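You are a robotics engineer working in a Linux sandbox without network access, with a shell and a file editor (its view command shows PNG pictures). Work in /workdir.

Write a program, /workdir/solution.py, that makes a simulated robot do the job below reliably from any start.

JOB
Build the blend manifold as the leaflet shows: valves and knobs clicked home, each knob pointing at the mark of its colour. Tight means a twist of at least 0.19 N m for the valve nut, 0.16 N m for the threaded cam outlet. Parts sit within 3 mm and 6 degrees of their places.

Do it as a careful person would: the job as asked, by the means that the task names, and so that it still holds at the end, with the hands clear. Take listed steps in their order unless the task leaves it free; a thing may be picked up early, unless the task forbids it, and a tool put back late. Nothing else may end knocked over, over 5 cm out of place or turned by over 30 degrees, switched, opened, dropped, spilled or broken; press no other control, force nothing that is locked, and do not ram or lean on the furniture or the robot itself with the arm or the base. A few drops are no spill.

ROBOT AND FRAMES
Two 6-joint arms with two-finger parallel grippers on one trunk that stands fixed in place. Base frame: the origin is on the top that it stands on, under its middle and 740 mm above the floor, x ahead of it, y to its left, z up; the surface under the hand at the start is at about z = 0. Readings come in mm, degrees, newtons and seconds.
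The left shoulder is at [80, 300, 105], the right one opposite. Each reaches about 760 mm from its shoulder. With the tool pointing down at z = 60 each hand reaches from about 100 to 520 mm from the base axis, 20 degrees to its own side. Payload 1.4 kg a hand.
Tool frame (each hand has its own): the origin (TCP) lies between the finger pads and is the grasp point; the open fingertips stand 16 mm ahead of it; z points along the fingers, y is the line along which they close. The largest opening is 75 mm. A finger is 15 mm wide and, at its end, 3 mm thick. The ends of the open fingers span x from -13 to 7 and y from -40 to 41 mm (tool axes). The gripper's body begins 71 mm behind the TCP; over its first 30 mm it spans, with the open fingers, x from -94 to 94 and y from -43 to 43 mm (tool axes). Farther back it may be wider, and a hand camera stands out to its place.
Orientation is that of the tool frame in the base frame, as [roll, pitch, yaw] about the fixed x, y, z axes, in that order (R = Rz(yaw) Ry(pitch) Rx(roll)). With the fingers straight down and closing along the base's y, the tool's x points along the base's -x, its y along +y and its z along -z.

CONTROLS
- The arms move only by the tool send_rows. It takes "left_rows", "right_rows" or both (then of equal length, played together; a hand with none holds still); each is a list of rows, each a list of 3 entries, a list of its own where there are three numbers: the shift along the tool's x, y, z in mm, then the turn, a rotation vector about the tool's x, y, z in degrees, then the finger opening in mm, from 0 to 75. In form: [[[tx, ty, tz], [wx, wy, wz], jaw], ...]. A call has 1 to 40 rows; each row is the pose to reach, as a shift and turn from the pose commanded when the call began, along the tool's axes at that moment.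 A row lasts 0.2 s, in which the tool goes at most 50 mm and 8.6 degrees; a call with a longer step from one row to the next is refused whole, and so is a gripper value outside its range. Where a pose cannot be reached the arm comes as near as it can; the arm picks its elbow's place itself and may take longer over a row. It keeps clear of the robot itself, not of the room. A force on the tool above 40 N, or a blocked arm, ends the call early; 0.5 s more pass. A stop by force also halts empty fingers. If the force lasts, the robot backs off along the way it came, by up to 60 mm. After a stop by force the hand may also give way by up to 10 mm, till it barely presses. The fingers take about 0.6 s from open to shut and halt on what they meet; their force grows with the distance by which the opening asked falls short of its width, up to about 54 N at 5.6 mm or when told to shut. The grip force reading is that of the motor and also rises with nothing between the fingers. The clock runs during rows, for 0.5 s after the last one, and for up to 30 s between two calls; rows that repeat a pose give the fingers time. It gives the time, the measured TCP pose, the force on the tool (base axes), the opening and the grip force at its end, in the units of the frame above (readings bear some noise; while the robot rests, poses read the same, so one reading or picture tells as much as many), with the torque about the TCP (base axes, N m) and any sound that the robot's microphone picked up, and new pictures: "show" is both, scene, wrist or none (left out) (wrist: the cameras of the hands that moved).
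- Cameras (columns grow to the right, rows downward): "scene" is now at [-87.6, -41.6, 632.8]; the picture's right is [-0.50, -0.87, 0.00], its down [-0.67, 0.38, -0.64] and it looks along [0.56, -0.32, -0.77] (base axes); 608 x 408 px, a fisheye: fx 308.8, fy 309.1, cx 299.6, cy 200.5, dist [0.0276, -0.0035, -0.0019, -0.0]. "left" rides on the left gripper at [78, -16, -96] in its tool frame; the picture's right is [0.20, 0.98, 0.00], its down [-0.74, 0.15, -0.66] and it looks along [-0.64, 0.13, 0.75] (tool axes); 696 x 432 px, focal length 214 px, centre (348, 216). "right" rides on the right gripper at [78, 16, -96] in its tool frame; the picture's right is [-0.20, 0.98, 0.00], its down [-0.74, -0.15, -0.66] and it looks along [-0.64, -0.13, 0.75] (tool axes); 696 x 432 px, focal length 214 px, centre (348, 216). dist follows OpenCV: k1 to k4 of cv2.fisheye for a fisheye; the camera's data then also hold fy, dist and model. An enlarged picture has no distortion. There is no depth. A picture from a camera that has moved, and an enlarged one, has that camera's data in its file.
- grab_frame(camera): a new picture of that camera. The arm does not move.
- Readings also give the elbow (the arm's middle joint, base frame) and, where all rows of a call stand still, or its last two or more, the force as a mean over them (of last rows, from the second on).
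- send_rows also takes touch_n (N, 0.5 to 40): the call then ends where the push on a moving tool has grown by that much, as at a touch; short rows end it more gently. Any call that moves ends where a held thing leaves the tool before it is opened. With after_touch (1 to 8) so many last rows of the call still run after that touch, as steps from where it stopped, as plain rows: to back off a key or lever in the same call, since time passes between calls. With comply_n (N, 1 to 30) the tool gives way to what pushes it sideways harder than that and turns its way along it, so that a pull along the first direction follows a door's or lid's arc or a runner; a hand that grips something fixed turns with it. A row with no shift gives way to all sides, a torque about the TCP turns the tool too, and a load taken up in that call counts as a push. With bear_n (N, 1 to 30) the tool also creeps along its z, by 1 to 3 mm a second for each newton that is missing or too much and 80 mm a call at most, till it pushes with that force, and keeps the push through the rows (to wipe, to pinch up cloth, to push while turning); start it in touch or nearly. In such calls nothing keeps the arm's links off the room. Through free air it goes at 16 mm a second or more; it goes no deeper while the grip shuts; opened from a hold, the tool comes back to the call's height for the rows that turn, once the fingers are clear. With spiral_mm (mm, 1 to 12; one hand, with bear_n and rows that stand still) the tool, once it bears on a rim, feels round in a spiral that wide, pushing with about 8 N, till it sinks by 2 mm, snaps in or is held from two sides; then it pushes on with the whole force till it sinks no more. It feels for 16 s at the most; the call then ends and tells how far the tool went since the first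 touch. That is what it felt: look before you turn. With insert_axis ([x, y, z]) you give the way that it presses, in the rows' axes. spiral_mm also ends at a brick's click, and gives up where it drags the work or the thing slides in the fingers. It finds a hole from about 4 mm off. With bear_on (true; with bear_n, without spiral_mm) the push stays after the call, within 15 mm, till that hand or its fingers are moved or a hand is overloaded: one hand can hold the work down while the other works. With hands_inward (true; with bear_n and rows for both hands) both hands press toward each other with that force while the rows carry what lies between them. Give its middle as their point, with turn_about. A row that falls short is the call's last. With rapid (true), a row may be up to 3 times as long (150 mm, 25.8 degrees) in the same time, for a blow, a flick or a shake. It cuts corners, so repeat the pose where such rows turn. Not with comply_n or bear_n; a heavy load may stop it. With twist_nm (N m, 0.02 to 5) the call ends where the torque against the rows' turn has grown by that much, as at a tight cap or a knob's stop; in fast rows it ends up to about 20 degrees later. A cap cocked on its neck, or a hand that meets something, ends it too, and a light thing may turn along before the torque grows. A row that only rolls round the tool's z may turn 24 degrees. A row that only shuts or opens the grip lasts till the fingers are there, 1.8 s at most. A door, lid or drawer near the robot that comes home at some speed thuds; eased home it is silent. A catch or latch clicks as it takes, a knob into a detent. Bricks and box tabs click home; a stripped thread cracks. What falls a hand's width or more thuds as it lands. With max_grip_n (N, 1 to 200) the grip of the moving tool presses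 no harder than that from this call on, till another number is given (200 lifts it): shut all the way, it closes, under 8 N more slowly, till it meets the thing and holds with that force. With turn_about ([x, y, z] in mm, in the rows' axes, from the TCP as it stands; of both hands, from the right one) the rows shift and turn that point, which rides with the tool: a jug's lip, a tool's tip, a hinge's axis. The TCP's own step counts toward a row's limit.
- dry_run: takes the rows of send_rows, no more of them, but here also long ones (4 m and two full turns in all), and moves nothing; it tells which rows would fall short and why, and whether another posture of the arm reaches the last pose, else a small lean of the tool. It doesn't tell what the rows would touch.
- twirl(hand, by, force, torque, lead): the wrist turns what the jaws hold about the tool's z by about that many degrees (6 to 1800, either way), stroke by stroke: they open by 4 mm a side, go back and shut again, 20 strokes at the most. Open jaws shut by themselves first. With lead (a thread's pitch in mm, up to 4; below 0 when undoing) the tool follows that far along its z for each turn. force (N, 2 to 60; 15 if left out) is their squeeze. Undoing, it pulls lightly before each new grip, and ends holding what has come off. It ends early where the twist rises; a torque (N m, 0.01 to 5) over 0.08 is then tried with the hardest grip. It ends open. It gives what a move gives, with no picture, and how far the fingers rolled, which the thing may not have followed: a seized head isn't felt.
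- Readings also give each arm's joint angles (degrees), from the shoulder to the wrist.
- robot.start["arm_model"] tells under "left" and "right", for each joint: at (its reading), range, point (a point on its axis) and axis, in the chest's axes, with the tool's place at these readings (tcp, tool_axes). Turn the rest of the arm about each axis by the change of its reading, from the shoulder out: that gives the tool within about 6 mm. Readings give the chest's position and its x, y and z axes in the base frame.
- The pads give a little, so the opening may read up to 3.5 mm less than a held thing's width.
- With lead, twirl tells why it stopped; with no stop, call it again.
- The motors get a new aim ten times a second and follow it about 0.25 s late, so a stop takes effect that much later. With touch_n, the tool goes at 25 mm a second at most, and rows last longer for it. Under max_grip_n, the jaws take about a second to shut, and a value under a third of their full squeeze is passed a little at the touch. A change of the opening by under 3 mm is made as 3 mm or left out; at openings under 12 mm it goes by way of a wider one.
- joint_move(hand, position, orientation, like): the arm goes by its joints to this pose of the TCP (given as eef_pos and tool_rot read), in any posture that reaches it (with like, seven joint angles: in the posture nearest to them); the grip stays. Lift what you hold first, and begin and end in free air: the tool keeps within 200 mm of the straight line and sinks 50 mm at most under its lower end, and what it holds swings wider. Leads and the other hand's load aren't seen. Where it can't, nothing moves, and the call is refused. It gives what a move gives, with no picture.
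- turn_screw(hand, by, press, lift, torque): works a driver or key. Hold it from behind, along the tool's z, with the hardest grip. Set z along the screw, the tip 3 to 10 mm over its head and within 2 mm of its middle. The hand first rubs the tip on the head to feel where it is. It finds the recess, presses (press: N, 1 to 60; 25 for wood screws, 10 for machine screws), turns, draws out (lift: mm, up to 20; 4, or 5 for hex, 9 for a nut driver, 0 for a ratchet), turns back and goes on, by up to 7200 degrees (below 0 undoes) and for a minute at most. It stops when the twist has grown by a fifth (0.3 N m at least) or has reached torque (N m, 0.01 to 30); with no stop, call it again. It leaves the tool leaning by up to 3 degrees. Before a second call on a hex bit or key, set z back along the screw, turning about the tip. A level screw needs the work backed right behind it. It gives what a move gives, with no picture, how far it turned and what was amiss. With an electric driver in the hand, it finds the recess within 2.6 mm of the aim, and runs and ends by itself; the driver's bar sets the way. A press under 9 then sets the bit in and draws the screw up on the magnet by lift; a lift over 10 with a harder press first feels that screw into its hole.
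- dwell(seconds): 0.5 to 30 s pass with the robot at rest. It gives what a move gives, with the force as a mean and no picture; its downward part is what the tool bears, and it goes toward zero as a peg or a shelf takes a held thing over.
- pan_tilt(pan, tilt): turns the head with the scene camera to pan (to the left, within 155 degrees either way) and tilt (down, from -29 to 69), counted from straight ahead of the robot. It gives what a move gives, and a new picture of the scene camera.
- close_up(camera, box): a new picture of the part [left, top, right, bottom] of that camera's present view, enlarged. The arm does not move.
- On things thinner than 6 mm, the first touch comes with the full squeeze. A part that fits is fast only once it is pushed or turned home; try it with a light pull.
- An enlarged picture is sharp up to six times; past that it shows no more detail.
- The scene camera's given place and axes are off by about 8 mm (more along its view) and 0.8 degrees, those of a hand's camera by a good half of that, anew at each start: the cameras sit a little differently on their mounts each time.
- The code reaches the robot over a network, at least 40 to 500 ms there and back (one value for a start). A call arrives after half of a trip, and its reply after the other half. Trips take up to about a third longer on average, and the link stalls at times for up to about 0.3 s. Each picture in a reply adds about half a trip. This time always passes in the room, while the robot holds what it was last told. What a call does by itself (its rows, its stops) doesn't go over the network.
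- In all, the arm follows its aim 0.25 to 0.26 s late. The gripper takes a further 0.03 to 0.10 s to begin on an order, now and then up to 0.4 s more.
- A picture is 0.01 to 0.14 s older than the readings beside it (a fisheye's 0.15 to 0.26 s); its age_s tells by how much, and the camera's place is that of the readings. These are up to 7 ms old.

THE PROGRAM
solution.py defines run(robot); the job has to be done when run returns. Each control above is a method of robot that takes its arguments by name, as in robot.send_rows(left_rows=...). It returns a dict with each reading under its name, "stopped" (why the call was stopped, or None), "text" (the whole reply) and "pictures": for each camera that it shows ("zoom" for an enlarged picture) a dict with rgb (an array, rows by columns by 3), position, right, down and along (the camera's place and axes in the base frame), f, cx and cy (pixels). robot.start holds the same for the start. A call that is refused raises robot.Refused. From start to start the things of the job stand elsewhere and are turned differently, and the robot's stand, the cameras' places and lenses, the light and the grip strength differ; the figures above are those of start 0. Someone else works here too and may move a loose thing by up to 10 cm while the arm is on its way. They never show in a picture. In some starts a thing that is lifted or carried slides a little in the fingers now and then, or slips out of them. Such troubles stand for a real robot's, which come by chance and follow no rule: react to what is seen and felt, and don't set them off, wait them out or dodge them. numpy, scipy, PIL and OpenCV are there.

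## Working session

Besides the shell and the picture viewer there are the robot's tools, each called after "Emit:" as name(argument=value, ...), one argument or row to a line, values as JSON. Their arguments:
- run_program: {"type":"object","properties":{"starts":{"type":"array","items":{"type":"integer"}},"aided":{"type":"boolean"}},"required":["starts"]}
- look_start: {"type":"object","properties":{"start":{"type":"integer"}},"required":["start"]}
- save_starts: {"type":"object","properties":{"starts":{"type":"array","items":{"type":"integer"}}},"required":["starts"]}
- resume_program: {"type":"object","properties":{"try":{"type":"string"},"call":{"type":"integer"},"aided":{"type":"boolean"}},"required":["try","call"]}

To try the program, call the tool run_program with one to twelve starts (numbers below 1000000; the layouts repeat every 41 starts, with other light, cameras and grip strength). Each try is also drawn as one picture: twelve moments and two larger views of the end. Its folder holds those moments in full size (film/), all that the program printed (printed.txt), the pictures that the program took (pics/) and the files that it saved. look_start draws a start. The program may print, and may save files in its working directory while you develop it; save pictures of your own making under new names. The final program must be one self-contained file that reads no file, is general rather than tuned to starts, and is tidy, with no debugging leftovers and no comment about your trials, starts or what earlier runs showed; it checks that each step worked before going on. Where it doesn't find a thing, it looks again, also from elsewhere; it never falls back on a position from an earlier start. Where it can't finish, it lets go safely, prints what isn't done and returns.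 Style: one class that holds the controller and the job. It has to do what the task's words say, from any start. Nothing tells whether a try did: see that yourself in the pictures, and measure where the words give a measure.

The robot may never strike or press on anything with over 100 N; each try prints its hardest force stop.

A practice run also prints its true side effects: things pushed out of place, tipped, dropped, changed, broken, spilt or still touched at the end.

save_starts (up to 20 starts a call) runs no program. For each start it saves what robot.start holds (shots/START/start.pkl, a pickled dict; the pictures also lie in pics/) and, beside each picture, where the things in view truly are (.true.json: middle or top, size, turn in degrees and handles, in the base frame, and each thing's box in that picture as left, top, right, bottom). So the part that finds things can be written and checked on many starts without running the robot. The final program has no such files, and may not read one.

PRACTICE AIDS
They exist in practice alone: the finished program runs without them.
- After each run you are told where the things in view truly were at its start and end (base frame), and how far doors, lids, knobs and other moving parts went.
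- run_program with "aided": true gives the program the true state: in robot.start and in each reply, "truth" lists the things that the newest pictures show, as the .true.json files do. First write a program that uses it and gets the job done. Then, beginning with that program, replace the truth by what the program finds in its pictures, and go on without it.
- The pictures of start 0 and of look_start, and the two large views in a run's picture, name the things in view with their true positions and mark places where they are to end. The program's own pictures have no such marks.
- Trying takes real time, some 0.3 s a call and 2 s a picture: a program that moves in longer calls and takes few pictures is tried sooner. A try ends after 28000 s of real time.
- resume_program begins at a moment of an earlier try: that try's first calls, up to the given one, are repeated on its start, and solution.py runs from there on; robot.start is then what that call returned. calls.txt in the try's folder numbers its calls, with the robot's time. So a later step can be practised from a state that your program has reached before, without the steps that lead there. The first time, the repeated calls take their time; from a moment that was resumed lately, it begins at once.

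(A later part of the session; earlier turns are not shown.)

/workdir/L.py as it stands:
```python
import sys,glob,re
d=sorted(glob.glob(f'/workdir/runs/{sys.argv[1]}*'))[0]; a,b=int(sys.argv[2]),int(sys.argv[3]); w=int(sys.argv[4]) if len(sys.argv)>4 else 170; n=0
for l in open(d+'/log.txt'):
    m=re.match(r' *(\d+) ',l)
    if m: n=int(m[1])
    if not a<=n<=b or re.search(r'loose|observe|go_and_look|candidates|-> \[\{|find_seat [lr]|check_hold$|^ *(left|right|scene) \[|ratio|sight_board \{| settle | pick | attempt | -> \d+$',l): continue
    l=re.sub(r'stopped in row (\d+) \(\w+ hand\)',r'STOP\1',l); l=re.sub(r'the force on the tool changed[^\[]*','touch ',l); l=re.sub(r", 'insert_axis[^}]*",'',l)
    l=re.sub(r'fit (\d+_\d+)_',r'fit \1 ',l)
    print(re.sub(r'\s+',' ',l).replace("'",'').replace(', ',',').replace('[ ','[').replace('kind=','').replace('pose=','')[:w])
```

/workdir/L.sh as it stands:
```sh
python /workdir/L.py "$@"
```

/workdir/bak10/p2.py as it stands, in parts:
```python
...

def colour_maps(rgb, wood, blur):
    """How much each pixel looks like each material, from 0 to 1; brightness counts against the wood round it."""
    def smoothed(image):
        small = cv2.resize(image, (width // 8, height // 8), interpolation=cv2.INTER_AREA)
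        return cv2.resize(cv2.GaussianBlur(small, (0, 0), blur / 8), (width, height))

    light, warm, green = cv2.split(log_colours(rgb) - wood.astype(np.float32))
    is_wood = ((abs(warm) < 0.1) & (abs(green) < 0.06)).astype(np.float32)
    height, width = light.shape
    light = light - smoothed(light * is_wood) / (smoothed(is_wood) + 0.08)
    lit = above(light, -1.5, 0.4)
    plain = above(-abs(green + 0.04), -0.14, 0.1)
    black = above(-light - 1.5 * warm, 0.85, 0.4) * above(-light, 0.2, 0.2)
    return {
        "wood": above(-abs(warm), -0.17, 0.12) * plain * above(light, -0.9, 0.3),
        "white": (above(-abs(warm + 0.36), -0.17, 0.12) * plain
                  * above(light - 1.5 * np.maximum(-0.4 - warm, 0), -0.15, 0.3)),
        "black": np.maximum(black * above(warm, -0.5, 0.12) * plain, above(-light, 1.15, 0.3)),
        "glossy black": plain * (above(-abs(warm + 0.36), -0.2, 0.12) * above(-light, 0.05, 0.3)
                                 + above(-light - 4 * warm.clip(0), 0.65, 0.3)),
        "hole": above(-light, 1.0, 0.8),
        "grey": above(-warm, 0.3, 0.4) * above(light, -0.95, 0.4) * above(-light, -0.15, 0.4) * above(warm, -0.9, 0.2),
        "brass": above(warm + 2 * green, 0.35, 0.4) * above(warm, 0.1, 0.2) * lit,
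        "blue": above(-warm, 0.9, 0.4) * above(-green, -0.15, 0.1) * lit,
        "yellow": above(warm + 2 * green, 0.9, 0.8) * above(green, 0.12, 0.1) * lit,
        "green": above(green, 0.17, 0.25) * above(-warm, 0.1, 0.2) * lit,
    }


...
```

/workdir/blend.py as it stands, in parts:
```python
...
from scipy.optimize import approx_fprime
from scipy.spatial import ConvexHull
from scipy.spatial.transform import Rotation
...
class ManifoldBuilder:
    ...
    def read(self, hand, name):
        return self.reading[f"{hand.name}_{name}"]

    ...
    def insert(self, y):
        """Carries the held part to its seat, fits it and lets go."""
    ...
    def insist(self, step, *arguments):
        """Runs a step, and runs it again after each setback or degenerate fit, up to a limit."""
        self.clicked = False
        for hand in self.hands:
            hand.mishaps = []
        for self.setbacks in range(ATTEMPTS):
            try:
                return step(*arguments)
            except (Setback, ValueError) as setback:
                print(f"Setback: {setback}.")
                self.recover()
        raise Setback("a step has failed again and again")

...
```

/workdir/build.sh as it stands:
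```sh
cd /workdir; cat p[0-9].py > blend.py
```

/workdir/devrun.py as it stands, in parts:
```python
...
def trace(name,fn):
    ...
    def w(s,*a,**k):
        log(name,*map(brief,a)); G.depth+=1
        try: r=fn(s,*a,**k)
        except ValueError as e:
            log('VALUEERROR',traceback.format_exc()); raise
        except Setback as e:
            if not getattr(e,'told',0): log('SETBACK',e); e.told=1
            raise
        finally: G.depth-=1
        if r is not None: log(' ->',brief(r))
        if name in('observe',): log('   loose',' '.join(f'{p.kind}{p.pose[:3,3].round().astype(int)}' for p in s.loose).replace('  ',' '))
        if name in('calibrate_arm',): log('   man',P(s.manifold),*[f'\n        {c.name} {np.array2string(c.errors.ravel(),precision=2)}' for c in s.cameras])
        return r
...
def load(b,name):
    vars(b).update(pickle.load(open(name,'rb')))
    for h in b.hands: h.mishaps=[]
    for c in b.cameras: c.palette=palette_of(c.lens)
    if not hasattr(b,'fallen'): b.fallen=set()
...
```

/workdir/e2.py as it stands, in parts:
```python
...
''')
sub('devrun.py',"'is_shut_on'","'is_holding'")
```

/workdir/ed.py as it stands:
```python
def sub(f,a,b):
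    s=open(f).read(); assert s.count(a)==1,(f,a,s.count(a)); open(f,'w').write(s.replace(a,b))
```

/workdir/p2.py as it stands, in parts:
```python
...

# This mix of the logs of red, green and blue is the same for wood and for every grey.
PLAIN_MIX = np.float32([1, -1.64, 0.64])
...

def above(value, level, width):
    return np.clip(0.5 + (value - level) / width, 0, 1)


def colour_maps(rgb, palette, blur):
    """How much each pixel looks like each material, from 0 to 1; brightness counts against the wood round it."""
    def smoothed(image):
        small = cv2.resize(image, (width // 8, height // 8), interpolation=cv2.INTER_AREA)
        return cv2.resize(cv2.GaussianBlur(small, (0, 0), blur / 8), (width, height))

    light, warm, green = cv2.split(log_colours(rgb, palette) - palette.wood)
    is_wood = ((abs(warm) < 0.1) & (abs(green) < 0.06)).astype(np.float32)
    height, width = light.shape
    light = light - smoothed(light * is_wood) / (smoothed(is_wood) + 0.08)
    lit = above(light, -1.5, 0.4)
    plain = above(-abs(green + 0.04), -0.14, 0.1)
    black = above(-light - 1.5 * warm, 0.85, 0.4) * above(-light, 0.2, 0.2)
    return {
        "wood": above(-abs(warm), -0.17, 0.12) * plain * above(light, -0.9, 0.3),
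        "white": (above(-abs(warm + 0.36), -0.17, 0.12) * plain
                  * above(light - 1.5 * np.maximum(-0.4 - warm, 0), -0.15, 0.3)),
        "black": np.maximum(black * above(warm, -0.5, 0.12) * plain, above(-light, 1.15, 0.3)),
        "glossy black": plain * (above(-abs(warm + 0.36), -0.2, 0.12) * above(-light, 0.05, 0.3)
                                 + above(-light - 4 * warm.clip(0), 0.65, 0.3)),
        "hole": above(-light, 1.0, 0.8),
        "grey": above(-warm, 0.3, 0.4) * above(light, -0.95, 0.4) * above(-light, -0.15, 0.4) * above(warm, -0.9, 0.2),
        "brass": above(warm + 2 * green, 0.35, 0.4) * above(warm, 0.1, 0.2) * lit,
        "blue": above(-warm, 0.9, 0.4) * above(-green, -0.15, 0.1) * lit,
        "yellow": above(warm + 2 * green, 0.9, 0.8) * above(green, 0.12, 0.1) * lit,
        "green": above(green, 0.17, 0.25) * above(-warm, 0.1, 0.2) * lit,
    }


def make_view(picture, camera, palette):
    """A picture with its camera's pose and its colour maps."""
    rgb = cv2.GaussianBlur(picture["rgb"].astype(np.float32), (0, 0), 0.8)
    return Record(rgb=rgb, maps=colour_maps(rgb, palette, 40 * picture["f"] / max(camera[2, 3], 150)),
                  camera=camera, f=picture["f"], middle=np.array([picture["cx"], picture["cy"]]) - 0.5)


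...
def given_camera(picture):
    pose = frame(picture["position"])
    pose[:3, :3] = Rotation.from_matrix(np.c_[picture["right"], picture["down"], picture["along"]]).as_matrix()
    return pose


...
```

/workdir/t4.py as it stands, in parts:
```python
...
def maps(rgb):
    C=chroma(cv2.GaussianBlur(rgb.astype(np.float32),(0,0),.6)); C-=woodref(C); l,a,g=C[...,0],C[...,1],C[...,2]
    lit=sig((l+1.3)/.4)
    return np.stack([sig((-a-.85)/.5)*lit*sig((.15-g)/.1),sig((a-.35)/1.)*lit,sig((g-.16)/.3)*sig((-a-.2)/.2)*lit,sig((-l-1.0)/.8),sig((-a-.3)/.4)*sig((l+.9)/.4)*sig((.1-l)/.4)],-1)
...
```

View /workdir/m1.png

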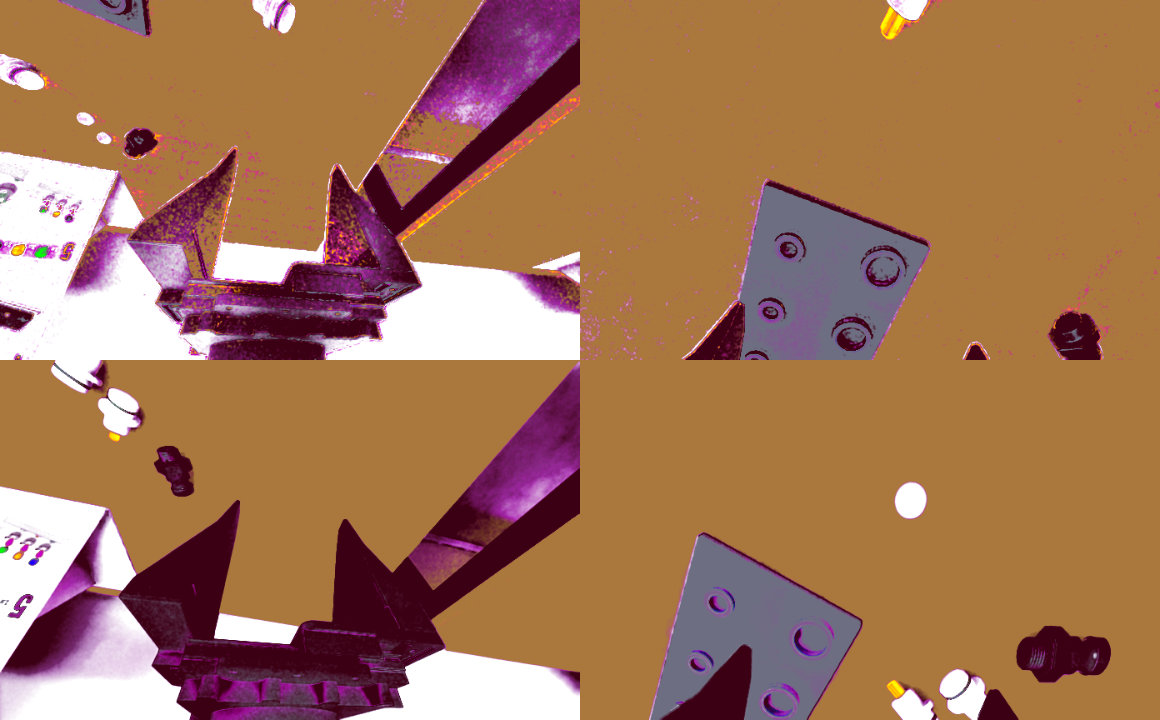

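```bash
cd /workdir && cat > t76.py <<'E'
import pickle,cv2,numpy as np
np.set_printoptions(precision=3,suppress=True,linewidth=160)
R=[r for r in pickle.load(open('woods.pkl','rb')) if r[1]=='left' and r[0] not in(70,87)]
def feat(p):
    r,g,b=np.log(np.clip(p,0,None)+4).T; return np.array([(r+g+b)/3,r-b,g-(r+b)/2]).T
def rgb_of(w):
    l,wa,g=w.T; return np.exp(np.array([l+wa/2-g/3,l+2*g/3,l-wa/2-g/3]).T)-4
W=rgb_of(np.array([r[2] for r in R])); S=np.median(W,0); print(S)
F=[]
for r in R:
    im=cv2.imread(f'{r[4]}/pics/000_left.png')[:,:,::-1].astype(float); F.append([np.median(im[y-8:y+8,x-12:x+12].reshape(-1,3),0) for x,y in((200,275),(360,360),(360,420))])
F=np.array(F)
for k in range(3):
    f=F[:,k]; print('patch',np.median(f,0))
    for name,x in (('old',feat(f)-feat(W)),('toe14',feat((f+14)*(S+14)/(W+14)-14)-feat(S)),('tint only',feat((f+14)*(g:=(S+14)/(W+14))/np.exp(np.log(g).mean(1))[:,None]-14)-feat((W+14)*g/np.exp(np.log(g).mean(1))[:,None]-14))):
        print('  ',name,np.median(x,0),'sd',x.std(0),'slopes',np.array([np.polyfit(feat(W)[:,j],x[:,j],1)[0] for j in range(3)]))
E
python t76.py; sed -n 68,92p p3.py
```

```text
[128.49  102.87   72.056]
patch [43. 39. 34.]
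   old [-0.892 -0.343 -0.05 ] sd [0.104 0.043 0.012] slopes [-0.167  0.073 -0.001]
   toe14 [-0.892 -0.345 -0.051] sd [0.108 0.042 0.012] slopes [-0.29  -0.051 -0.123]
   tint only [-0.892 -0.345 -0.051] sd [0.104 0.042 0.012] slopes [-0.168 -0.051 -0.124]
patch [44.5 41.  37. ]
   old [-0.813 -0.384 -0.052] sd [0.389 0.08  0.018] slopes [0.131 0.054 0.027]
   toe14 [-0.811 -0.386 -0.052] sd [0.39  0.081 0.018] slopes [-0.029 -0.093 -0.114]
   tint only [-0.812 -0.387 -0.052] sd [0.389 0.08  0.018] slopes [ 0.132 -0.11  -0.117]
patch [43.25 42.   39.  ]
   old [-0.821 -0.448 -0.06 ] sd [0.157 0.04  0.01 ] slopes [0.033 0.02  0.145]
   toe14 [-0.82 -0.45 -0.06] sd [0.161 0.044 0.01 ] slopes [-0.09  -0.107  0.03 ]
   tint only [-0.82 -0.45 -0.06] sd [0.157 0.042 0.009] slopes [ 0.033 -0.096  0.03 ]

def ball_on_plate(view, manifold, least):
    """A ball on the manifold's plate, or None. The two are alike in colour, so it goes by how round an edge is."""
    x, y = np.mgrid[-59:60:1.2, -171:182:1.2]
    is_beside = (abs(x) > 50) | (y < -147) | (y > 157)
    centres = carried(manifold, np.c_[x[is_beside], y[is_beside], np.full(is_beside.sum(), PLATE_TOP + 8)])
    sights = centres - view.camera[:3, 3]
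    sideways = np.cross(sights, view.camera[:3, 1])
    axes = np.stack([sideways, np.cross(sights, sideways)], 1)
    rays = circle(1, 0, count=40)[:, :2] @ (axes / np.linalg.norm(axes, axis=2, keepdims=True))
    core, inner, outer = (project(view, centres[:, None] + radius * rays).astype(np.float32) for radius in (3.5, 7, 9))
    inside, outside = (cv2.remap(np.log(view.rgb + 4), ring, None, cv2.INTER_LINEAR) for ring in (inner, outer))
    across = abs(inside - outside).max(2)
    along = abs(np.roll(inside + outside, 1, 1) - np.roll(inside + outside, -1, 1)).max(2) / 2
    merits = (across / np.hypot(across, 1.5 * along + 0.02) * visible(outer, view.hidden)).mean(1)
    merits *= cv2.remap(view.maps["white"], core, None, cv2.INTER_LINEAR).mean(1) > 0.35
    return Record(kind="ball", pose=frame(centres[np.argmax(merits)]), seen=1) if merits.max() > least else None


def resting_poses(kind, place, tilt, spin=0):
    return posed(place, np.arange(0, 360, 15) if tilt % 180 or kind in COLOURS else [0], tilt) @ turned("z", spin)


def landed(kind, pose):
    """How a part comes to rest on the table when it is let go in this pose."""
```

```bash
cd /workdir && python - <<'E'
from ed import sub
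s=open('p2.py').read()
a=s.index('# This mix of the logs'); b=s.index('def above(')
s=s[:a]+'''TOE = 10  # with this added to a pixel's values, a colour cast is a plain factor on each of them
PLAIN_MIX = np.float32([1, -1.64, 0.64])  # this mix of their logs is the same for wood and for every grey
WOOD = np.float32([128, 103, 72])
OVEREXPOSED = 215


def log_colours(rgb):
    """Brightness, warmth and greenness of each pixel, on a log scale."""
    return np.log(rgb + 4) @ np.float32([(1 / 3, 1, -0.5), (1 / 3, 0, 1), (1 / 3, -1, -0.5)])


def restored_logs(rgb, palette):
    """Logs of the colour channels; where a strong cast washes one out, it is reckoned from the other two."""
    logs = np.log(rgb + TOE)
    lacks = (palette.mix - logs @ PLAIN_MIX)[..., None] / PLAIN_MIX
    return logs + lacks.clip(0) * (palette.washed_out & (rgb > OVEREXPOSED))


def palette_of(picture):
    """How a camera shows colours, going by the table: the warmest thing that fills much of its picture."""
    rgb = cv2.blur(picture["rgb"].astype(np.float32), (3, 3))[::3, ::3].reshape(-1, 3)
    rgb = rgb[rgb.sum(1) >= np.percentile(rgb.sum(1), 25)]
    palette = Record(washed_out=(rgb > OVEREXPOSED).mean(0) > 0.3,
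                     mix=np.median(np.log(rgb[rgb.max(1) < OVEREXPOSED] + TOE) @ PLAIN_MIX))
    logs = restored_logs(rgb, palette)
    warmth = logs[:, 0] - logs[:, 2]
    gains = np.median(logs[warmth > np.percentile(warmth, 90) - 0.12], 0) - np.log(WOOD + TOE)
    palette.cast, palette.wood = gains - gains.mean(), log_colours((WOOD + TOE) * np.exp(gains.mean()) - TOE)
    return palette


'''+s[b:]
open('p2.py','w').write(s)
sub('p2.py','def colour_maps(rgb, palette, blur):','def colour_maps(rgb, wood, blur):')
sub('p2.py','cv2.split(log_colours(rgb, palette) - palette.wood)','cv2.split(log_colours(rgb) - wood)')
sub('p2.py','''    """A picture with its camera's pose and its colour maps."""
    rgb = cv2.GaussianBlur(picture["rgb"].astype(np.float32), (0, 0), 0.8)
    return Record(rgb=rgb, maps=colour_maps(rgb, palette, 40''','''    """A picture, rid of its colour cast, with its camera's pose and its colour maps."""
    logs = restored_logs(cv2.GaussianBlur(picture["rgb"].astype(np.float32), (0, 0), 0.8), palette)
    rgb = (np.exp(logs - palette.cast) - TOE).clip(0)
    return Record(rgb=rgb, maps=colour_maps(rgb, palette.wood, 40''')
E
sh build.sh; cat > t75.py <<'E'
import pickle,cv2,numpy as np,json,time,importlib.util
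from blend import *
open('/tmp/oldb.py','w').write(''.join(open(f'bak10/p{i}.py').read() for i in range(1,7))); import sys; sys.path.insert(0,'/tmp'); import oldb
np.set_printoptions(precision=3,suppress=True,linewidth=160)
R=pickle.load(open('woods.pkl','rb')); sh=[]; D=[]; t=[0,0]
for i,(n,c,w,o,d,sat) in enumerate(R):
    pic=json.load(open(f'{d}/pics/000_{c}.json')); pic['rgb']=cv2.imread(f'{d}/pics/000_{c}.png')[:,:,::-1]; p=palette_of(pic)
    if p.washed_out.any() or np.isnan(o[0]): print(n,c,p)
    elif i%4==0:
        t0=time.time(); a=make_view(pic,given_camera(pic),p); t1=time.time(); b=oldb.make_view(pic,given_camera(pic),o); t[0]+=t1-t0; t[1]+=time.time()-t1
        D.append([abs(a.maps[k]-b.maps[k]).sum()/(b.maps[k].sum()+300) for k in a.maps])
print(list(a.maps),a.rgb.dtype,a.maps['wood'].dtype,t); print(np.percentile(D,[50,100],axis=0))
rows=[]
for n,fs in ((87,('000_left','010_zoom')),):
    p=palette_of({'rgb':cv2.imread(f'runs/068_start{n}/pics/000_left.png')[:,:,::-1]}); row=[]; row2=[]
    for f in fs:
        pic=json.load(open(f'runs/068_start{n}/pics/{f}.json')); pic['rgb']=cv2.imread(f'runs/068_start{n}/pics/{f}.png')[:,:,::-1]
        v=make_view(pic,given_camera(pic),p); m=v.maps
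        col={'wood':(60,120,170),'grey':(130,110,110),'black':(20,0,60),'white':(255,255,255),'brass':(0,160,255),'yellow':(0,255,255),'blue':(255,0,0),'green':(0,255,0)}
        im=np.zeros(v.rgb.shape)+(200,0,200)
        for k,cc in col.items(): im=im*(1-m[k][...,None].clip(0,1))+m[k][...,None].clip(0,1)*cc
        row.append(cv2.resize(im,(500,310))); row2.append(cv2.resize(v.rgb[:,:,::-1].astype(float),(500,310)))
    rows+=[np.hstack(row),np.hstack(row2)]
cv2.imwrite('m1.png',np.vstack(rows).clip(0,255).astype(np.uint8))
E
python t75.py
```

```text
70 left namespace(washed_out=array([False, False, False]), mix=np.float32(-0.21071593), cast=array([-0.238,  0.051,  0.187], dtype=float32), wood=array([4.549, 0.555, 0.067], dtype=float32))
87 left namespace(washed_out=array([ True, False, False]), mix=np.float32(0.50508684), cast=array([ 0.663, -0.119, -0.544], dtype=float32), wood=array([4.738, 0.549, 0.065], dtype=float32))
['wood', 'white', 'black', 'glossy black', 'hole', 'grey', 'brass', 'blue', 'yellow', 'green'] float32 float32 [1.8831429481506348, 1.1854047775268555]
[[0.002 0.014 0.03  0.033 0.032 0.034 0.022 0.002 0.002 0.003]
 [0.015 0.051 0.106 0.132 0.171 0.184 0.158 0.022 0.012 0.034]]
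```

View /workdir/m1.png

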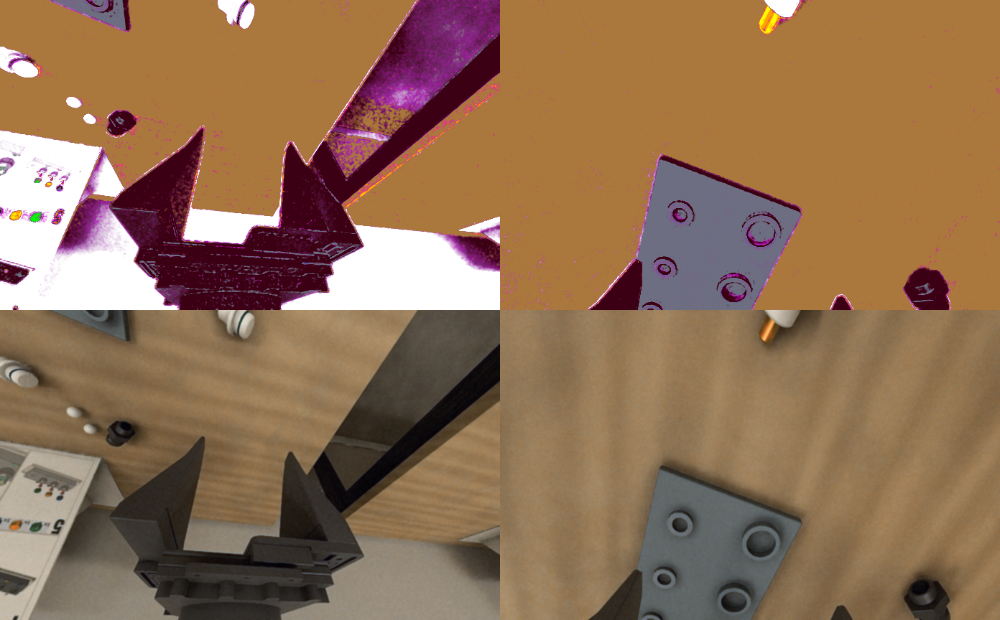

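```bash
cd /workdir && python - <<'E'
import pickle,cv2,numpy as np,json
from blend import *
R=pickle.load(open('woods.pkl','rb')); S=[]
for n,c,w,o,d,sat in R:
    pic=json.load(open(f'{d}/pics/000_{c}.json')); pic['rgb']=cv2.imread(f'{d}/pics/000_{c}.png')[:,:,::-1]
    S.append((round(float((make_view(pic,given_camera(pic),palette_of(pic)).maps['wood']>.7).mean()),2),n,c))
print(sorted(S)[:6])
E
sh L.sh 063_start64 682 730 150 | grep -v "fit .*\(sight_board\|match_part\)" | cut -c1-150 | tail -28
```

```text
[(0.23, 179, 'scene'), (0.24, 56, 'scene'), (0.24, 142, 'scene'), (0.26, 52, 'scene'), (0.27, 42, 'scene'), (0.27, 103, 'scene')]
 708 . r 6 [534.1 -253.5 156.3] t22 r-110 F [-1.0,-0.7,-1.4] Tz -0.01 w 50.6 
 710 . r 5 [492.4 -107.9 153.8] t15 r-111 F [-4.2,-1.5,-1.6] Tz 0.01 w 50.6 
 712 . r 16 [262.8 -184.9 205.8] t16 r-3 F [2.0,0.9,1.1] Tz 0.01 w 50.6 
 713 . r 23 [-101.1 -468.3 203.5] t15 r-3 F [0.7,0.7,-0.8] Tz 0.02 w 50.6 
 714 . r 8 [-282.6 -581.2 181.2] t20 r-3 F [3.1,2.7,-2.9] Tz 0.02 w 50.6 
 715 . l 19 [205.4 474.1 205.2] t16 r4 F [0.4,0.0,-0.8] Tz -0.03 w 45.8 
 716 . l 18 [554.1 118. 114.7] t27 r106 F [-4.0,1.0,-0.3] Tz 0.01 w 45.8 
 718 . l 15 [287.7 260.8 204. ] t16 r5 F [1.3,0.4,0.8] Tz 0.01 w 45.8 
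 719 . l 28 [-281.2 582.7 172. ] t19 r4 F [3.8,-4.8,-3.4] Tz -0.07 w 45.8 
 720 . r 19 [205.7 -477.5 204. ] t16 r-3 F [-0.2,0.4,-1.5] Tz -0.03 w 50.6 
 721 . r 9 [329.2 -258. 160.3] t26 r42 F [-0.5,-0.6,0.4] Tz 0.04 w 50.6 
 722 plan {green [127.2 -408.8 10.1] t0 h53} -37.50 
 722 -> {hand=right hold=[0. 0. 11.] t180 h30 stage=None cost=4.03} 
 722 inspect {green [127.2 -408.8 10.1] t0 h53} right 
 723 . r 11 [116.7 -457.6 66.4] t11 r42 F [0.0,-2.0,0.4] Tz -0.01 w 50.6 
 725 -> {green [126.9 -410.4 9.7] t0 h62} 
 725 plan {green [126.9 -410.4 9.7] t0 h62} -37.50 
 725 -> {hand=right hold=[0. 0. 11.] t180 h15 stage=None cost=3.80} 
 726 . r 4 [127.1 -410.4 55.3] t0 r32 F [0.6,-1.5,0.1] Tz -0.04 w 50.6 
 726 last_look {green [126.9 -410.4 9.7] t0 h62} right [{outlet [219.8 -111.4 14.2] t95 h164}] 
 727 fit 0727_177 green last_look s0.96 n 122 [127.7 -410.2 10. ] t0 h62 d [-0.3 0.7 0.3] [-0.1 -0. 0.4] 
 727 -> [0.8 0.2 0.3] 
 728 . r 3 [127.6 -410.5 37.5] t0 r32 F [-0.3,-0.2,0.8] Tz 0.01 w 50.6 
 729 . r 10 {touch_n: 7} [127.5 -410.5 31.4] t0 r32 F [-0.1,-0.2,1.1] Tz -0.01 w 50.6 [right hand out of reach,approached as far as the arm can: row 6
 729 SETBACK the fingers met something on the way to the green 
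 729 Setback: the fingers met something on the way to the green. 
 729 recover 
 730 . r 3 [127.5 -410.5 31.4] t0 r32 F [0.2,0.5,0.4] Tz 0.02 w 50.6 
```

```bash
cd /workdir && sed -n 1,22p p1.py && python - <<'E'
from ed import sub
sub('p6.py','except (Setback, ValueError) as setback:','except (Setback, ValueError, IndexError, QhullError, cv2.error) as setback:')
sub('p1.py','import ConvexHull','import ConvexHull, QhullError')
sub('devrun.py','except ValueError as e:','except (ValueError,IndexError,RuntimeError,cv2.error) as e:')
E
sh build.sh; python -c "import blend"; awk 'length>120' blend.py; cp stub_job.txt solution.py
```

```text
"""Builds the blend manifold: check balls, valves, nuts, knobs and the outlet.

Lengths are in mm, angles in degrees, poses are 4 x 4 matrices in the base frame.
Things are found by fitting their shapes to pictures. The arms are calibrated on the manifold and the board.
"""
from contextlib import suppress
from functools import lru_cache
from types import SimpleNamespace as Record

import cv2
import numpy as np
from scipy.optimize import approx_fprime
from scipy.spatial import ConvexHull
from scipy.spatial.transform import Rotation

# ---------------------------------------------------------------- geometry

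UP = np.array([0.0, 0.0, 1.0])


def frame(place=(0, 0, 0), turn=(0, 0, 0)):
    """The pose with this origin and rotation vector."""
```

Emit:
run_program(
  starts=[70,87,86,88,89,90,99,105,124,165,173,186],
)

```text
start 70: the program ran to its end; ended at 1608 s after 872 calls; force stops 0; side effects: none; picture: runs/069_start70/film.png
truly, at the start (base frame, mm): metering valve middle [351.0, 102.0, 11.0], turned 120.0 degrees; valve nut middle [444.0, -325.0, 9.0], turned 71.0 degrees; blue knob middle [327.0, -552.0, 10.0], turned -67.0 degrees; metering valve middle [387.0, 122.0, 14.0], turned 61.0 degrees; valve nut middle [184.0, -313.0, 9.0], turned -94.0 degrees; yellow knob middle [255.0, -437.0, 10.0], turned 180.0 degrees; metering valve middle [411.0, -25.0, 12.0], turned -105.0 degrees; valve nut middle [112.0, -506.0, 9.0], turned 37.0 degrees; green knob middle [442.0, -568.0, 10.0], turned -94.0 degrees; threaded cam outlet middle [425.0, 169.0, 14.0], turned 101.0 degrees; leaflet middle [606.0, -143.0, 133.0], turned -88.0 degrees; manifold parts board middle [234.0, 87.0, 9.0], turned -104.0 degrees
truly, at the end (base frame, mm): metering valve middle [300.0, -242.0, 70.0], turned 169.0 degrees; valve nut middle [300.0, -92.0, 60.0], turned -129.0 degrees; blue knob middle [295.0, -92.0, 90.0], turned -90.0 degrees; metering valve middle [300.0, -167.0, 70.0], turned 93.0 degrees; valve nut middle [300.0, -242.0, 60.0], turned -116.0 degrees; yellow knob middle [295.0, -167.0, 90.0], turned -90.0 degrees; valve nut middle [300.0, -167.0, 60.0], turned -122.0 degrees; green knob middle [296.0, -242.0, 90.0], turned -91.0 degrees; threaded cam outlet middle [300.0, -315.0, 59.0], turned 137.0 degrees

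start 87: the program ran to its end; ended at 2065 s after 1108 calls; force stops 0; side effects: none; picture: runs/069_start87/film.png
truly, at the start (base frame, mm): check ball middle [464.0, 44.0, 8.0], turned -35.0 degrees; check ball middle [490.0, 54.0, 8.0], turned 176.0 degrees; metering valve middle [313.0, 262.0, 12.0], turned 12.0 degrees; valve nut middle [173.0, -412.0, 9.0], turned -55.0 degrees; blue knob middle [563.0, -583.0, 10.0], turned 119.0 degrees; metering valve middle [414.0, 3.0, 12.0], turned -147.0 degrees; valve nut middle [210.0, -331.0, 9.0], turned 45.0 degrees; yellow knob middle [472.0, -412.0, 10.0], turned 15.0 degrees; metering valve middle [248.0, -40.0, 14.0], turned -53.0 degrees; valve nut middle [322.0, -536.0, 9.0], turned 54.0 degrees; green knob middle [397.0, -472.0, 10.0], turned -9.0 degrees; threaded cam outlet middle [485.0, 102.0, 14.0], turned 49.0 degrees; manifold parts board middle [294.0, 81.0, 9.0], turned -100.0 degrees
truly, at the end (base frame, mm): metering valve middle [350.0, -142.0, 70.0], turned 107.0 degrees; valve nut middle [350.0, -292.0, 60.0], turned -20.0 degrees; blue knob middle [345.0, -142.0, 90.0], turned -90.0 degrees; metering valve middle [350.0, -292.0, 70.0], turned -142.0 degrees; valve nut middle [350.0, -217.0, 60.0], turned 154.0 degrees; yellow knob middle [345.0, -217.0, 90.0], turned -90.0 degrees; metering valve middle [350.0, -217.0, 70.0], turned 166.0 degrees; valve nut middle [350.0, -142.0, 60.0], turned -135.0 degrees; green knob middle [345.0, -292.0, 90.0], turned -90.0 degrees; threaded cam outlet middle [350.0, -365.0, 59.0], turned 135.0 degrees

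start 86: the program ran to its end; ended at 1875 s after 920 calls; force stops 0; side effects: none; picture: runs/069_start86/film.png
truly, at the start (base frame, mm): check ball middle [428.0, 139.0, 17.0], turned 17.0 degrees; check ball middle [438.0, -46.0, 8.0], turned 60.0 degrees; check ball middle [374.0, -72.0, 8.0], turned 135.0 degrees; metering valve middle [201.0, 225.0, 14.0], turned 2.0 degrees; valve nut middle [553.0, -395.0, 9.0], turned -126.0 degrees; blue knob middle [190.0, -534.0, 10.0], turned -129.0 degrees; metering valve middle [432.0, 182.0, 20.0], turned 34.0 degrees; valve nut middle [368.0, -344.0, 9.0], turned 35.0 degrees; yellow knob middle [470.0, -363.0, 10.0], turned -43.0 degrees; metering valve middle [218.0, 44.0, 14.0], turned -1.0 degrees; valve nut middle [510.0, -521.0, 9.0], turned -55.0 degrees; green knob middle [421.0, -467.0, 10.0], turned 52.0 degrees; threaded cam outlet middle [251.0, 296.0, 14.0], turned -15.0 degrees; manifold parts board middle [388.0, 159.0, 9.0], turned -95.0 degrees; leaflet middle [595.0, -95.0, 133.0], turned -93.0 degrees
truly, at the end (base frame, mm): valve nut middle [300.0, -117.0, 60.0], turned 2.0 degrees; blue knob middle [295.0, -42.0, 90.0], turned -90.0 degrees; metering valve middle [300.0, -192.0, 70.0], turned 101.0 degrees; valve nut middle [300.0, -42.0, 60.0], turned -168.0 degrees; yellow knob middle [296.0, -117.0, 90.0], turned -91.0 degrees; metering valve middle [300.0, -117.0, 70.0], turned 151.0 degrees; valve nut middle [300.0, -192.0, 60.0], turned 23.0 degrees; green knob middle [295.0, -192.0, 90.0], turned -90.0 degrees; threaded cam outlet middle [300.0, -265.0, 59.0], turned 152.0 degrees

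start 88: the program ran to its end; ended at 1578 s after 890 calls; force stops 0; side effects: none; picture: runs/069_start88/film.png
truly, at the start (base frame, mm): check ball middle [211.0, 113.0, 8.0], turned -157.0 degrees; check ball middle [378.0, 56.0, 17.0], turned 45.0 degrees; check ball middle [439.0, -160.0, 8.0], turned 148.0 degrees; metering valve middle [384.0, 196.0, 12.0], turned 88.0 degrees; valve nut middle [248.0, -293.0, 9.0], turned -3.0 degrees; blue knob middle [334.0, -682.0, 10.0], turned 46.0 degrees; metering valve middle [225.0, 40.0, 14.0], turned 69.0 degrees; valve nut middle [344.0, -542.0, 9.0], turned 76.0 degrees; yellow knob middle [231.0, -363.0, 10.0], turned -118.0 degrees; metering valve middle [277.0, -81.0, 12.0], turned 128.0 degrees; valve nut middle [471.0, -330.0, 9.0], turned 52.0 degrees; green knob middle [407.0, -477.0, 10.0], turned -105.0 degrees; threaded cam outlet middle [478.0, -252.0, 14.0], turned -80.0 degrees; manifold parts board middle [348.0, 63.0, 9.0], turned -104.0 degrees; leaflet middle [638.0, -143.0, 133.0], turned -91.0 degrees
truly, at the end (base frame, mm): metering valve middle [350.0, -292.0, 70.0], turned 71.0 degrees; valve nut middle [350.0, -292.0, 60.0], turned 140.0 degrees; blue knob middle [345.0, -142.0, 90.0], turned -90.0 degrees; metering valve middle [350.0, -142.0, 70.0], turned 45.0 degrees; valve nut middle [350.0, -142.0, 60.0], turned -126.0 degrees; yellow knob middle [345.0, -217.0, 90.0], turned -90.0 degrees; metering valve middle [350.0, -217.0, 70.0], turned 142.0 degrees; valve nut middle [350.0, -217.0, 60.0], turned 164.0 degrees; green knob middle [345.0, -292.0, 90.0], turned -90.0 degrees; threaded cam outlet middle [350.0, -365.0, 59.0], turned 139.0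 degrees

start 89: the program ran to its end; ended at 1617 s after 834 calls; force stops 0; side effects: none; picture: runs/069_start89/film.png
truly, at the start (base frame, mm): check ball middle [403.0, 162.0, 8.0], turned -73.0 degrees; check ball middle [466.0, -106.0, 8.0], turned -56.0 degrees; metering valve middle [141.0, 192.0, 14.0], turned 13.0 degrees; valve nut middle [329.0, -581.0, 9.0], turned -74.0 degrees; blue knob middle [314.0, -666.0, 10.0], turned -123.0 degrees; metering valve middle [272.0, 113.0, 14.0], turned -173.0 degrees; valve nut middle [214.0, -605.0, 9.0], turned 63.0 degrees; yellow knob middle [419.0, -484.0, 10.0], turned -125.0 degrees; metering valve middle [291.0, 7.0, 11.0], turned 104.0 degrees; green knob middle [370.0, -414.0, 10.0], turned -108.0 degrees; threaded cam outlet middle [406.0, -90.0, 14.0], turned -130.0 degrees; leaflet middle [602.0, -236.0, 133.0], turned -90.0 degrees; manifold parts board middle [189.0, 110.0, 9.0], turned -105.0 degrees
truly, at the end (base frame, mm): metering valve middle [300.0, -242.0, 70.0], turned 156.0 degrees; valve nut middle [300.0, -167.0, 60.0], turned 98.0 degrees; blue knob middle [295.0, -92.0, 90.0], turned -90.0 degrees; metering valve middle [300.0, -167.0, 70.0], turned 171.0 degrees; valve nut middle [300.0, -92.0, 60.0], turned -94.0 degrees; yellow knob middle [295.0, -167.0, 90.0], turned -90.0 degrees; valve nut middle [300.0, -242.0, 60.0], turned -131.0 degrees; green knob middle [295.0, -242.0, 90.0], turned -90.0 degrees; threaded cam outlet middle [300.0, -315.0, 59.0], turned 135.0 degrees

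start 90: the program ran to its end; ended at 1586 s after 827 calls; force stops 0; side effects: none; picture: runs/069_start90/film.png
truly, at the start (base frame, mm): check ball middle [252.0, 47.0, 8.0], turned 166.0 degrees; check ball middle [301.0, 178.0, 8.0], turned -2.0 degrees; metering valve middle [358.0, 197.0, 11.0], turned -124.0 degrees; valve nut middle [217.0, -285.0, 9.0], turned -106.0 degrees; blue knob middle [502.0, -615.0, 10.0], turned -165.0 degrees; metering valve middle [258.0, -9.0, 16.0], turned -131.0 degrees; valve nut middle [452.0, -420.0, 9.0], turned 94.0 degrees; yellow knob middle [515.0, -524.0, 10.0], turned -64.0 degrees; metering valve middle [348.0, -65.0, 12.0], turned -17.0 degrees; valve nut middle [235.0, -656.0, 9.0], turned 14.0 degrees; green knob middle [273.0, -565.0, 10.0], turned -167.0 degrees; threaded cam outlet middle [393.0, 211.0, 14.0], turned -50.0 degrees; leaflet middle [660.0, -277.0, 133.0], turned -92.0 degrees; manifold parts board middle [330.0, 45.0, 9.0], turned -90.0 degrees
truly, at the end (base frame, mm): metering valve middle [350.0, -292.0, 70.0], turned -18.0 degrees; valve nut middle [350.0, -292.0, 60.0], turned -15.0 degrees; blue knob middle [345.0, -142.0, 90.0], turned -90.0 degrees; metering valve middle [350.0, -142.0, 70.0], turned -101.0 degrees; valve nut middle [350.0, -217.0, 60.0], turned -110.0 degrees; yellow knob middle [345.0, -217.0, 90.0], turned -90.0 degrees; metering valve middle [350.0, -217.0, 70.0], turned 156.0 degrees; valve nut middle [350.0, -142.0, 60.0], turned -147.0 degrees; green knob middle [346.0, -292.0, 90.0], turned -91.0 degrees; threaded cam outlet middle [350.0, -365.0, 59.0], turned 138.0 degrees

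start 99: the program ran to its end; ended at 1658 s after 968 calls; force stops 0; side effects: none; picture: runs/069_start99/film.png
truly, at the start (base frame, mm): check ball middle [458.0, 128.0, 8.0], turned 78.0 degrees; check ball middle [193.0, -4.0, 17.0], turned -163.0 degrees; check ball middle [513.0, -99.0, 8.0], turned -88.0 degrees; metering valve middle [523.0, 62.0, 14.0], turned 140.0 degrees; valve nut middle [359.0, -589.0, 9.0], turned 80.0 degrees; blue knob middle [346.0, -656.0, 10.0], turned -69.0 degrees; metering valve middle [514.0, 3.0, 14.0], turned -17.0 degrees; valve nut middle [504.0, -328.0, 9.0], turned 123.0 degrees; yellow knob middle [428.0, -494.0, 10.0], turned -152.0 degrees; metering valve middle [496.0, -159.0, 12.0], turned -65.0 degrees; valve nut middle [107.0, -424.0, 9.0], turned -37.0 degrees; green knob middle [528.0, -510.0, 10.0], turned 4.0 degrees; threaded cam outlet middle [547.0, 137.0, 14.0], turned -20.0 degrees; leaflet middle [666.0, -209.0, 133.0], turned -90.0 degrees; manifold parts board middle [234.0, 55.0, 9.0], turned -112.0 degrees
truly, at the end (base frame, mm): metering valve middle [350.0, -217.0, 70.0], turned -105.0 degrees; valve nut middle [350.0, -217.0, 60.0], turned -123.0 degrees; blue knob middle [346.0, -142.0, 90.0], turned -91.0 degrees; metering valve middle [350.0, -292.0, 70.0], turned -89.0 degrees; valve nut middle [350.0, -142.0, 60.0], turned -94.0 degrees; yellow knob middle [345.0, -217.0, 90.0], turned -90.0 degrees; metering valve middle [350.0, -142.0, 70.0], turned 117.0 degrees; valve nut middle [350.0, -292.0, 60.0], turned -43.0 degrees; green knob middle [345.0, -292.0, 90.0], turned -90.0 degrees; threaded cam outlet middle [350.0, -365.0, 59.0], turned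 129.0 degrees

start 105: the program ran to its end; ended at 1657 s after 874 calls; force stops 0; side effects: none; picture: runs/069_start105/film.png
truly, at the start (base frame, mm): check ball middle [506.0, 178.0, 8.0], turned -128.0 degrees; check ball middle [435.0, 115.0, 8.0], turned -78.0 degrees; metering valve middle [409.0, 188.0, 12.0], turned 91.0 degrees; valve nut middle [527.0, -513.0, 9.0], turned -68.0 degrees; blue knob middle [275.0, -417.0, 10.0], turned 53.0 degrees; metering valve middle [188.0, 189.0, 14.0], turned 142.0 degrees; valve nut middle [184.0, -309.0, 9.0], turned 27.0 degrees; yellow knob middle [489.0, -406.0, 10.0], turned 18.0 degrees; metering valve middle [174.0, 46.0, 12.0], turned 87.0 degrees; valve nut middle [231.0, -210.0, 9.0], turned -122.0 degrees; threaded cam outlet middle [222.0, -115.0, 14.0], turned -105.0 degrees; manifold parts board middle [260.0, 161.0, 9.0], turned -123.0 degrees; leaflet middle [633.0, -188.0, 133.0], turned -88.0 degrees
truly, at the end (base frame, mm): metering valve middle [350.0, -192.0, 70.0], turned -179.0 degrees; valve nut middle [350.0, -192.0, 60.0], turned 56.0 degrees; blue knob middle [345.0, -42.0, 90.0], turned -90.0 degrees; metering valve middle [350.0, -117.0, 70.0], turned 178.0 degrees; valve nut middle [350.0, -42.0, 60.0], turned -103.0 degrees; yellow knob middle [346.0, -117.0, 90.0], turned -91.0 degrees; valve nut middle [350.0, -117.0, 60.0], turned -25.0 degrees; green knob middle [345.0, -192.0, 90.0], turned -90.0 degrees; threaded cam outlet middle [350.0, -265.0, 59.0], turned 152.0 degrees

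start 124: the program ran to its end; ended at 1491 s after 831 calls; force stops 0; side effects: none; picture: runs/069_start124/film.png
truly, at the start (base frame, mm): check ball middle [469.0, 109.0, 8.0], turned -34.0 degrees; check ball middle [479.0, -218.0, 8.0], turned 141.0 degrees; metering valve middle [418.0, 141.0, 14.0], turned 65.0 degrees; valve nut middle [454.0, -550.0, 9.0], turned 38.0 degrees; blue knob middle [474.0, -649.0, 10.0], turned -72.0 degrees; metering valve middle [425.0, 79.0, 14.0], turned -13.0 degrees; yellow knob middle [367.0, -589.0, 10.0], turned 26.0 degrees; metering valve middle [479.0, -55.0, 12.0], turned -88.0 degrees; valve nut middle [160.0, -724.0, 9.0], turned -14.0 degrees; green knob middle [192.0, -601.0, 10.0], turned 106.0 degrees; threaded cam outlet middle [237.0, 131.0, 14.0], turned -32.0 degrees; manifold parts board middle [330.0, 45.0, 9.0], turned -90.0 degrees
truly, at the end (base frame, mm): metering valve middle [350.0, -142.0, 70.0], turned -6.0 degrees; valve nut middle [350.0, -217.0, 60.0], turned 78.0 degrees; blue knob middle [346.0, -142.0, 90.0], turned -90.0 degrees; metering valve middle [350.0, -217.0, 70.0], turned 161.0 degrees; valve nut middle [350.0, -292.0, 60.0], turned 174.0 degrees; yellow knob middle [345.0, -217.0, 90.0], turned -90.0 degrees; metering valve middle [350.0, -292.0, 70.0], turned -127.0 degrees; valve nut middle [350.0, -142.0, 60.0], turned -170.0 degrees; green knob middle [345.0, -292.0, 90.0], turned -90.0 degrees; threaded cam outlet middle [350.0, -365.0, 59.0], turned 139.0 degrees

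start 165: the program ran to its end; ended at 1467 s after 814 calls; force stops 0; side effects: none; picture: runs/069_start165/film.png
truly, at the start (base frame, mm): check ball middle [469.0, 109.0, 8.0], turned -34.0 degrees; check ball middle [479.0, -218.0, 8.0], turned 141.0 degrees; metering valve middle [418.0, 141.0, 14.0], turned 65.0 degrees; valve nut middle [454.0, -550.0, 9.0], turned 38.0 degrees; blue knob middle [474.0, -649.0, 10.0], turned -72.0 degrees; metering valve middle [425.0, 79.0, 14.0], turned -13.0 degrees; yellow knob middle [367.0, -589.0, 10.0], turned 26.0 degrees; metering valve middle [479.0, -55.0, 12.0], turned -88.0 degrees; valve nut middle [160.0, -724.0, 9.0], turned -14.0 degrees; green knob middle [192.0, -601.0, 10.0], turned 106.0 degrees; threaded cam outlet middle [237.0, 131.0, 14.0], turned -32.0 degrees; manifold parts board middle [330.0, 45.0, 9.0], turned -90.0 degrees
truly, at the end (base frame, mm): metering valve middle [350.0, -142.0, 70.0], turned 114.0 degrees; valve nut middle [350.0, -217.0, 60.0], turned 104.0 degrees; blue knob middle [345.0, -142.0, 90.0], turned -90.0 degrees; metering valve middle [350.0, -217.0, 70.0], turned 157.0 degrees; valve nut middle [350.0, -292.0, 60.0], turned 117.0 degrees; yellow knob middle [345.0, -217.0, 90.0], turned -90.0 degrees; metering valve middle [350.0, -292.0, 70.0], turned -111.0 degrees; valve nut middle [350.0, -142.0, 60.0], turned 173.0 degrees; green knob middle [346.0, -292.0, 90.0], turned -90.0 degrees; threaded cam outlet middle [350.0, -365.0, 59.0], turned 140.0 degrees

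start 173: the program ran to its end; ended at 1558 s after 836 calls; force stops 0; side effects: none; picture: runs/069_start173/film.png
truly, at the start (base frame, mm): check ball middle [509.0, 18.0, 8.0], turned 176.0 degrees; check ball middle [506.0, -123.0, 8.0], turned -114.0 degrees; metering valve middle [213.0, 175.0, 14.0], turned -105.0 degrees; valve nut middle [459.0, -312.0, 9.0], turned 123.0 degrees; blue knob middle [322.0, -432.0, 10.0], turned -34.0 degrees; metering valve middle [396.0, 162.0, 32.0], turned 89.0 degrees; valve nut middle [190.0, -346.0, 9.0], turned -102.0 degrees; yellow knob middle [398.0, -374.0, 10.0], turned 87.0 degrees; metering valve middle [326.0, 37.0, 14.0], turned -164.0 degrees; valve nut middle [305.0, -525.0, 9.0], turned 58.0 degrees; green knob middle [467.0, -382.0, 10.0], turned 53.0 degrees; threaded cam outlet middle [495.0, -46.0, 14.0], turned 17.0 degrees; manifold parts board middle [368.0, 162.0, 9.0], turned -91.0 degrees; leaflet middle [650.0, -144.0, 133.0], turned -92.0 degrees
truly, at the end (base frame, mm): metering valve middle [350.0, -117.0, 70.0], turned 137.0 degrees; valve nut middle [350.0, -117.0, 60.0], turned -97.0 degrees; blue knob middle [345.0, -42.0, 90.0], turned -90.0 degrees; metering valve middle [350.0, -42.0, 70.0], turned 118.0 degrees; valve nut middle [350.0, -42.0, 60.0], turned 146.0 degrees; yellow knob middle [345.0, -117.0, 90.0], turned -90.0 degrees; metering valve middle [350.0, -192.0, 70.0], turned 108.0 degrees; valve nut middle [350.0, -192.0, 60.0], turned -163.0 degrees; green knob middle [345.0, -192.0, 90.0], turned -90.0 degrees; threaded cam outlet middle [350.0, -265.0, 59.0], turned 152.0 degrees

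start 186: the program ran to its end; ended at 1569 s after 848 calls; force stops 0; side effects: none; picture: runs/069_start186/film.png
truly, at the start (base frame, mm): check ball middle [362.0, -30.0, 8.0], turned -114.0 degrees; check ball middle [379.0, -145.0, 8.0], turned 21.0 degrees; metering valve middle [97.0, 8.0, 21.0], turned 124.0 degrees; valve nut middle [230.0, -649.0, 9.0], turned -159.0 degrees; blue knob middle [132.0, -661.0, 10.0], turned 75.0 degrees; metering valve middle [395.0, 28.0, 14.0], turned 39.0 degrees; valve nut middle [483.0, -621.0, 9.0], turned -156.0 degrees; yellow knob middle [264.0, -522.0, 10.0], turned -25.0 degrees; metering valve middle [200.0, -98.0, 20.0], turned -135.0 degrees; valve nut middle [407.0, -471.0, 9.0], turned 163.0 degrees; green knob middle [25.0, -441.0, 10.0], turned 82.0 degrees; threaded cam outlet middle [551.0, -38.0, 14.0], turned 165.0 degrees; leaflet middle [598.0, -309.0, 133.0], turned -91.0 degrees; manifold parts board middle [167.0, -34.0, 9.0], turned -57.0 degrees
truly, at the end (base frame, mm): metering valve middle [300.0, -342.0, 70.0], turned 167.0 degrees; valve nut middle [300.0, -192.0, 60.0], turned 8.0 degrees; blue knob middle [295.0, -192.0, 90.0], turned -90.0 degrees; metering valve middle [300.0, -192.0, 70.0], turned 148.0 degrees; valve nut middle [300.0, -342.0, 60.0], turned -106.0 degrees; yellow knob middle [296.0, -267.0, 90.0], turned -91.0 degrees; metering valve middle [300.0, -267.0, 70.0], turned 169.0 degrees; valve nut middle [300.0, -267.0, 60.0], turned -25.0 degrees; green knob middle [295.0, -342.0, 90.0], turned -90.0 degrees; threaded cam outlet middle [300.0, -415.0, 59.0], turned 107.0 degrees
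```

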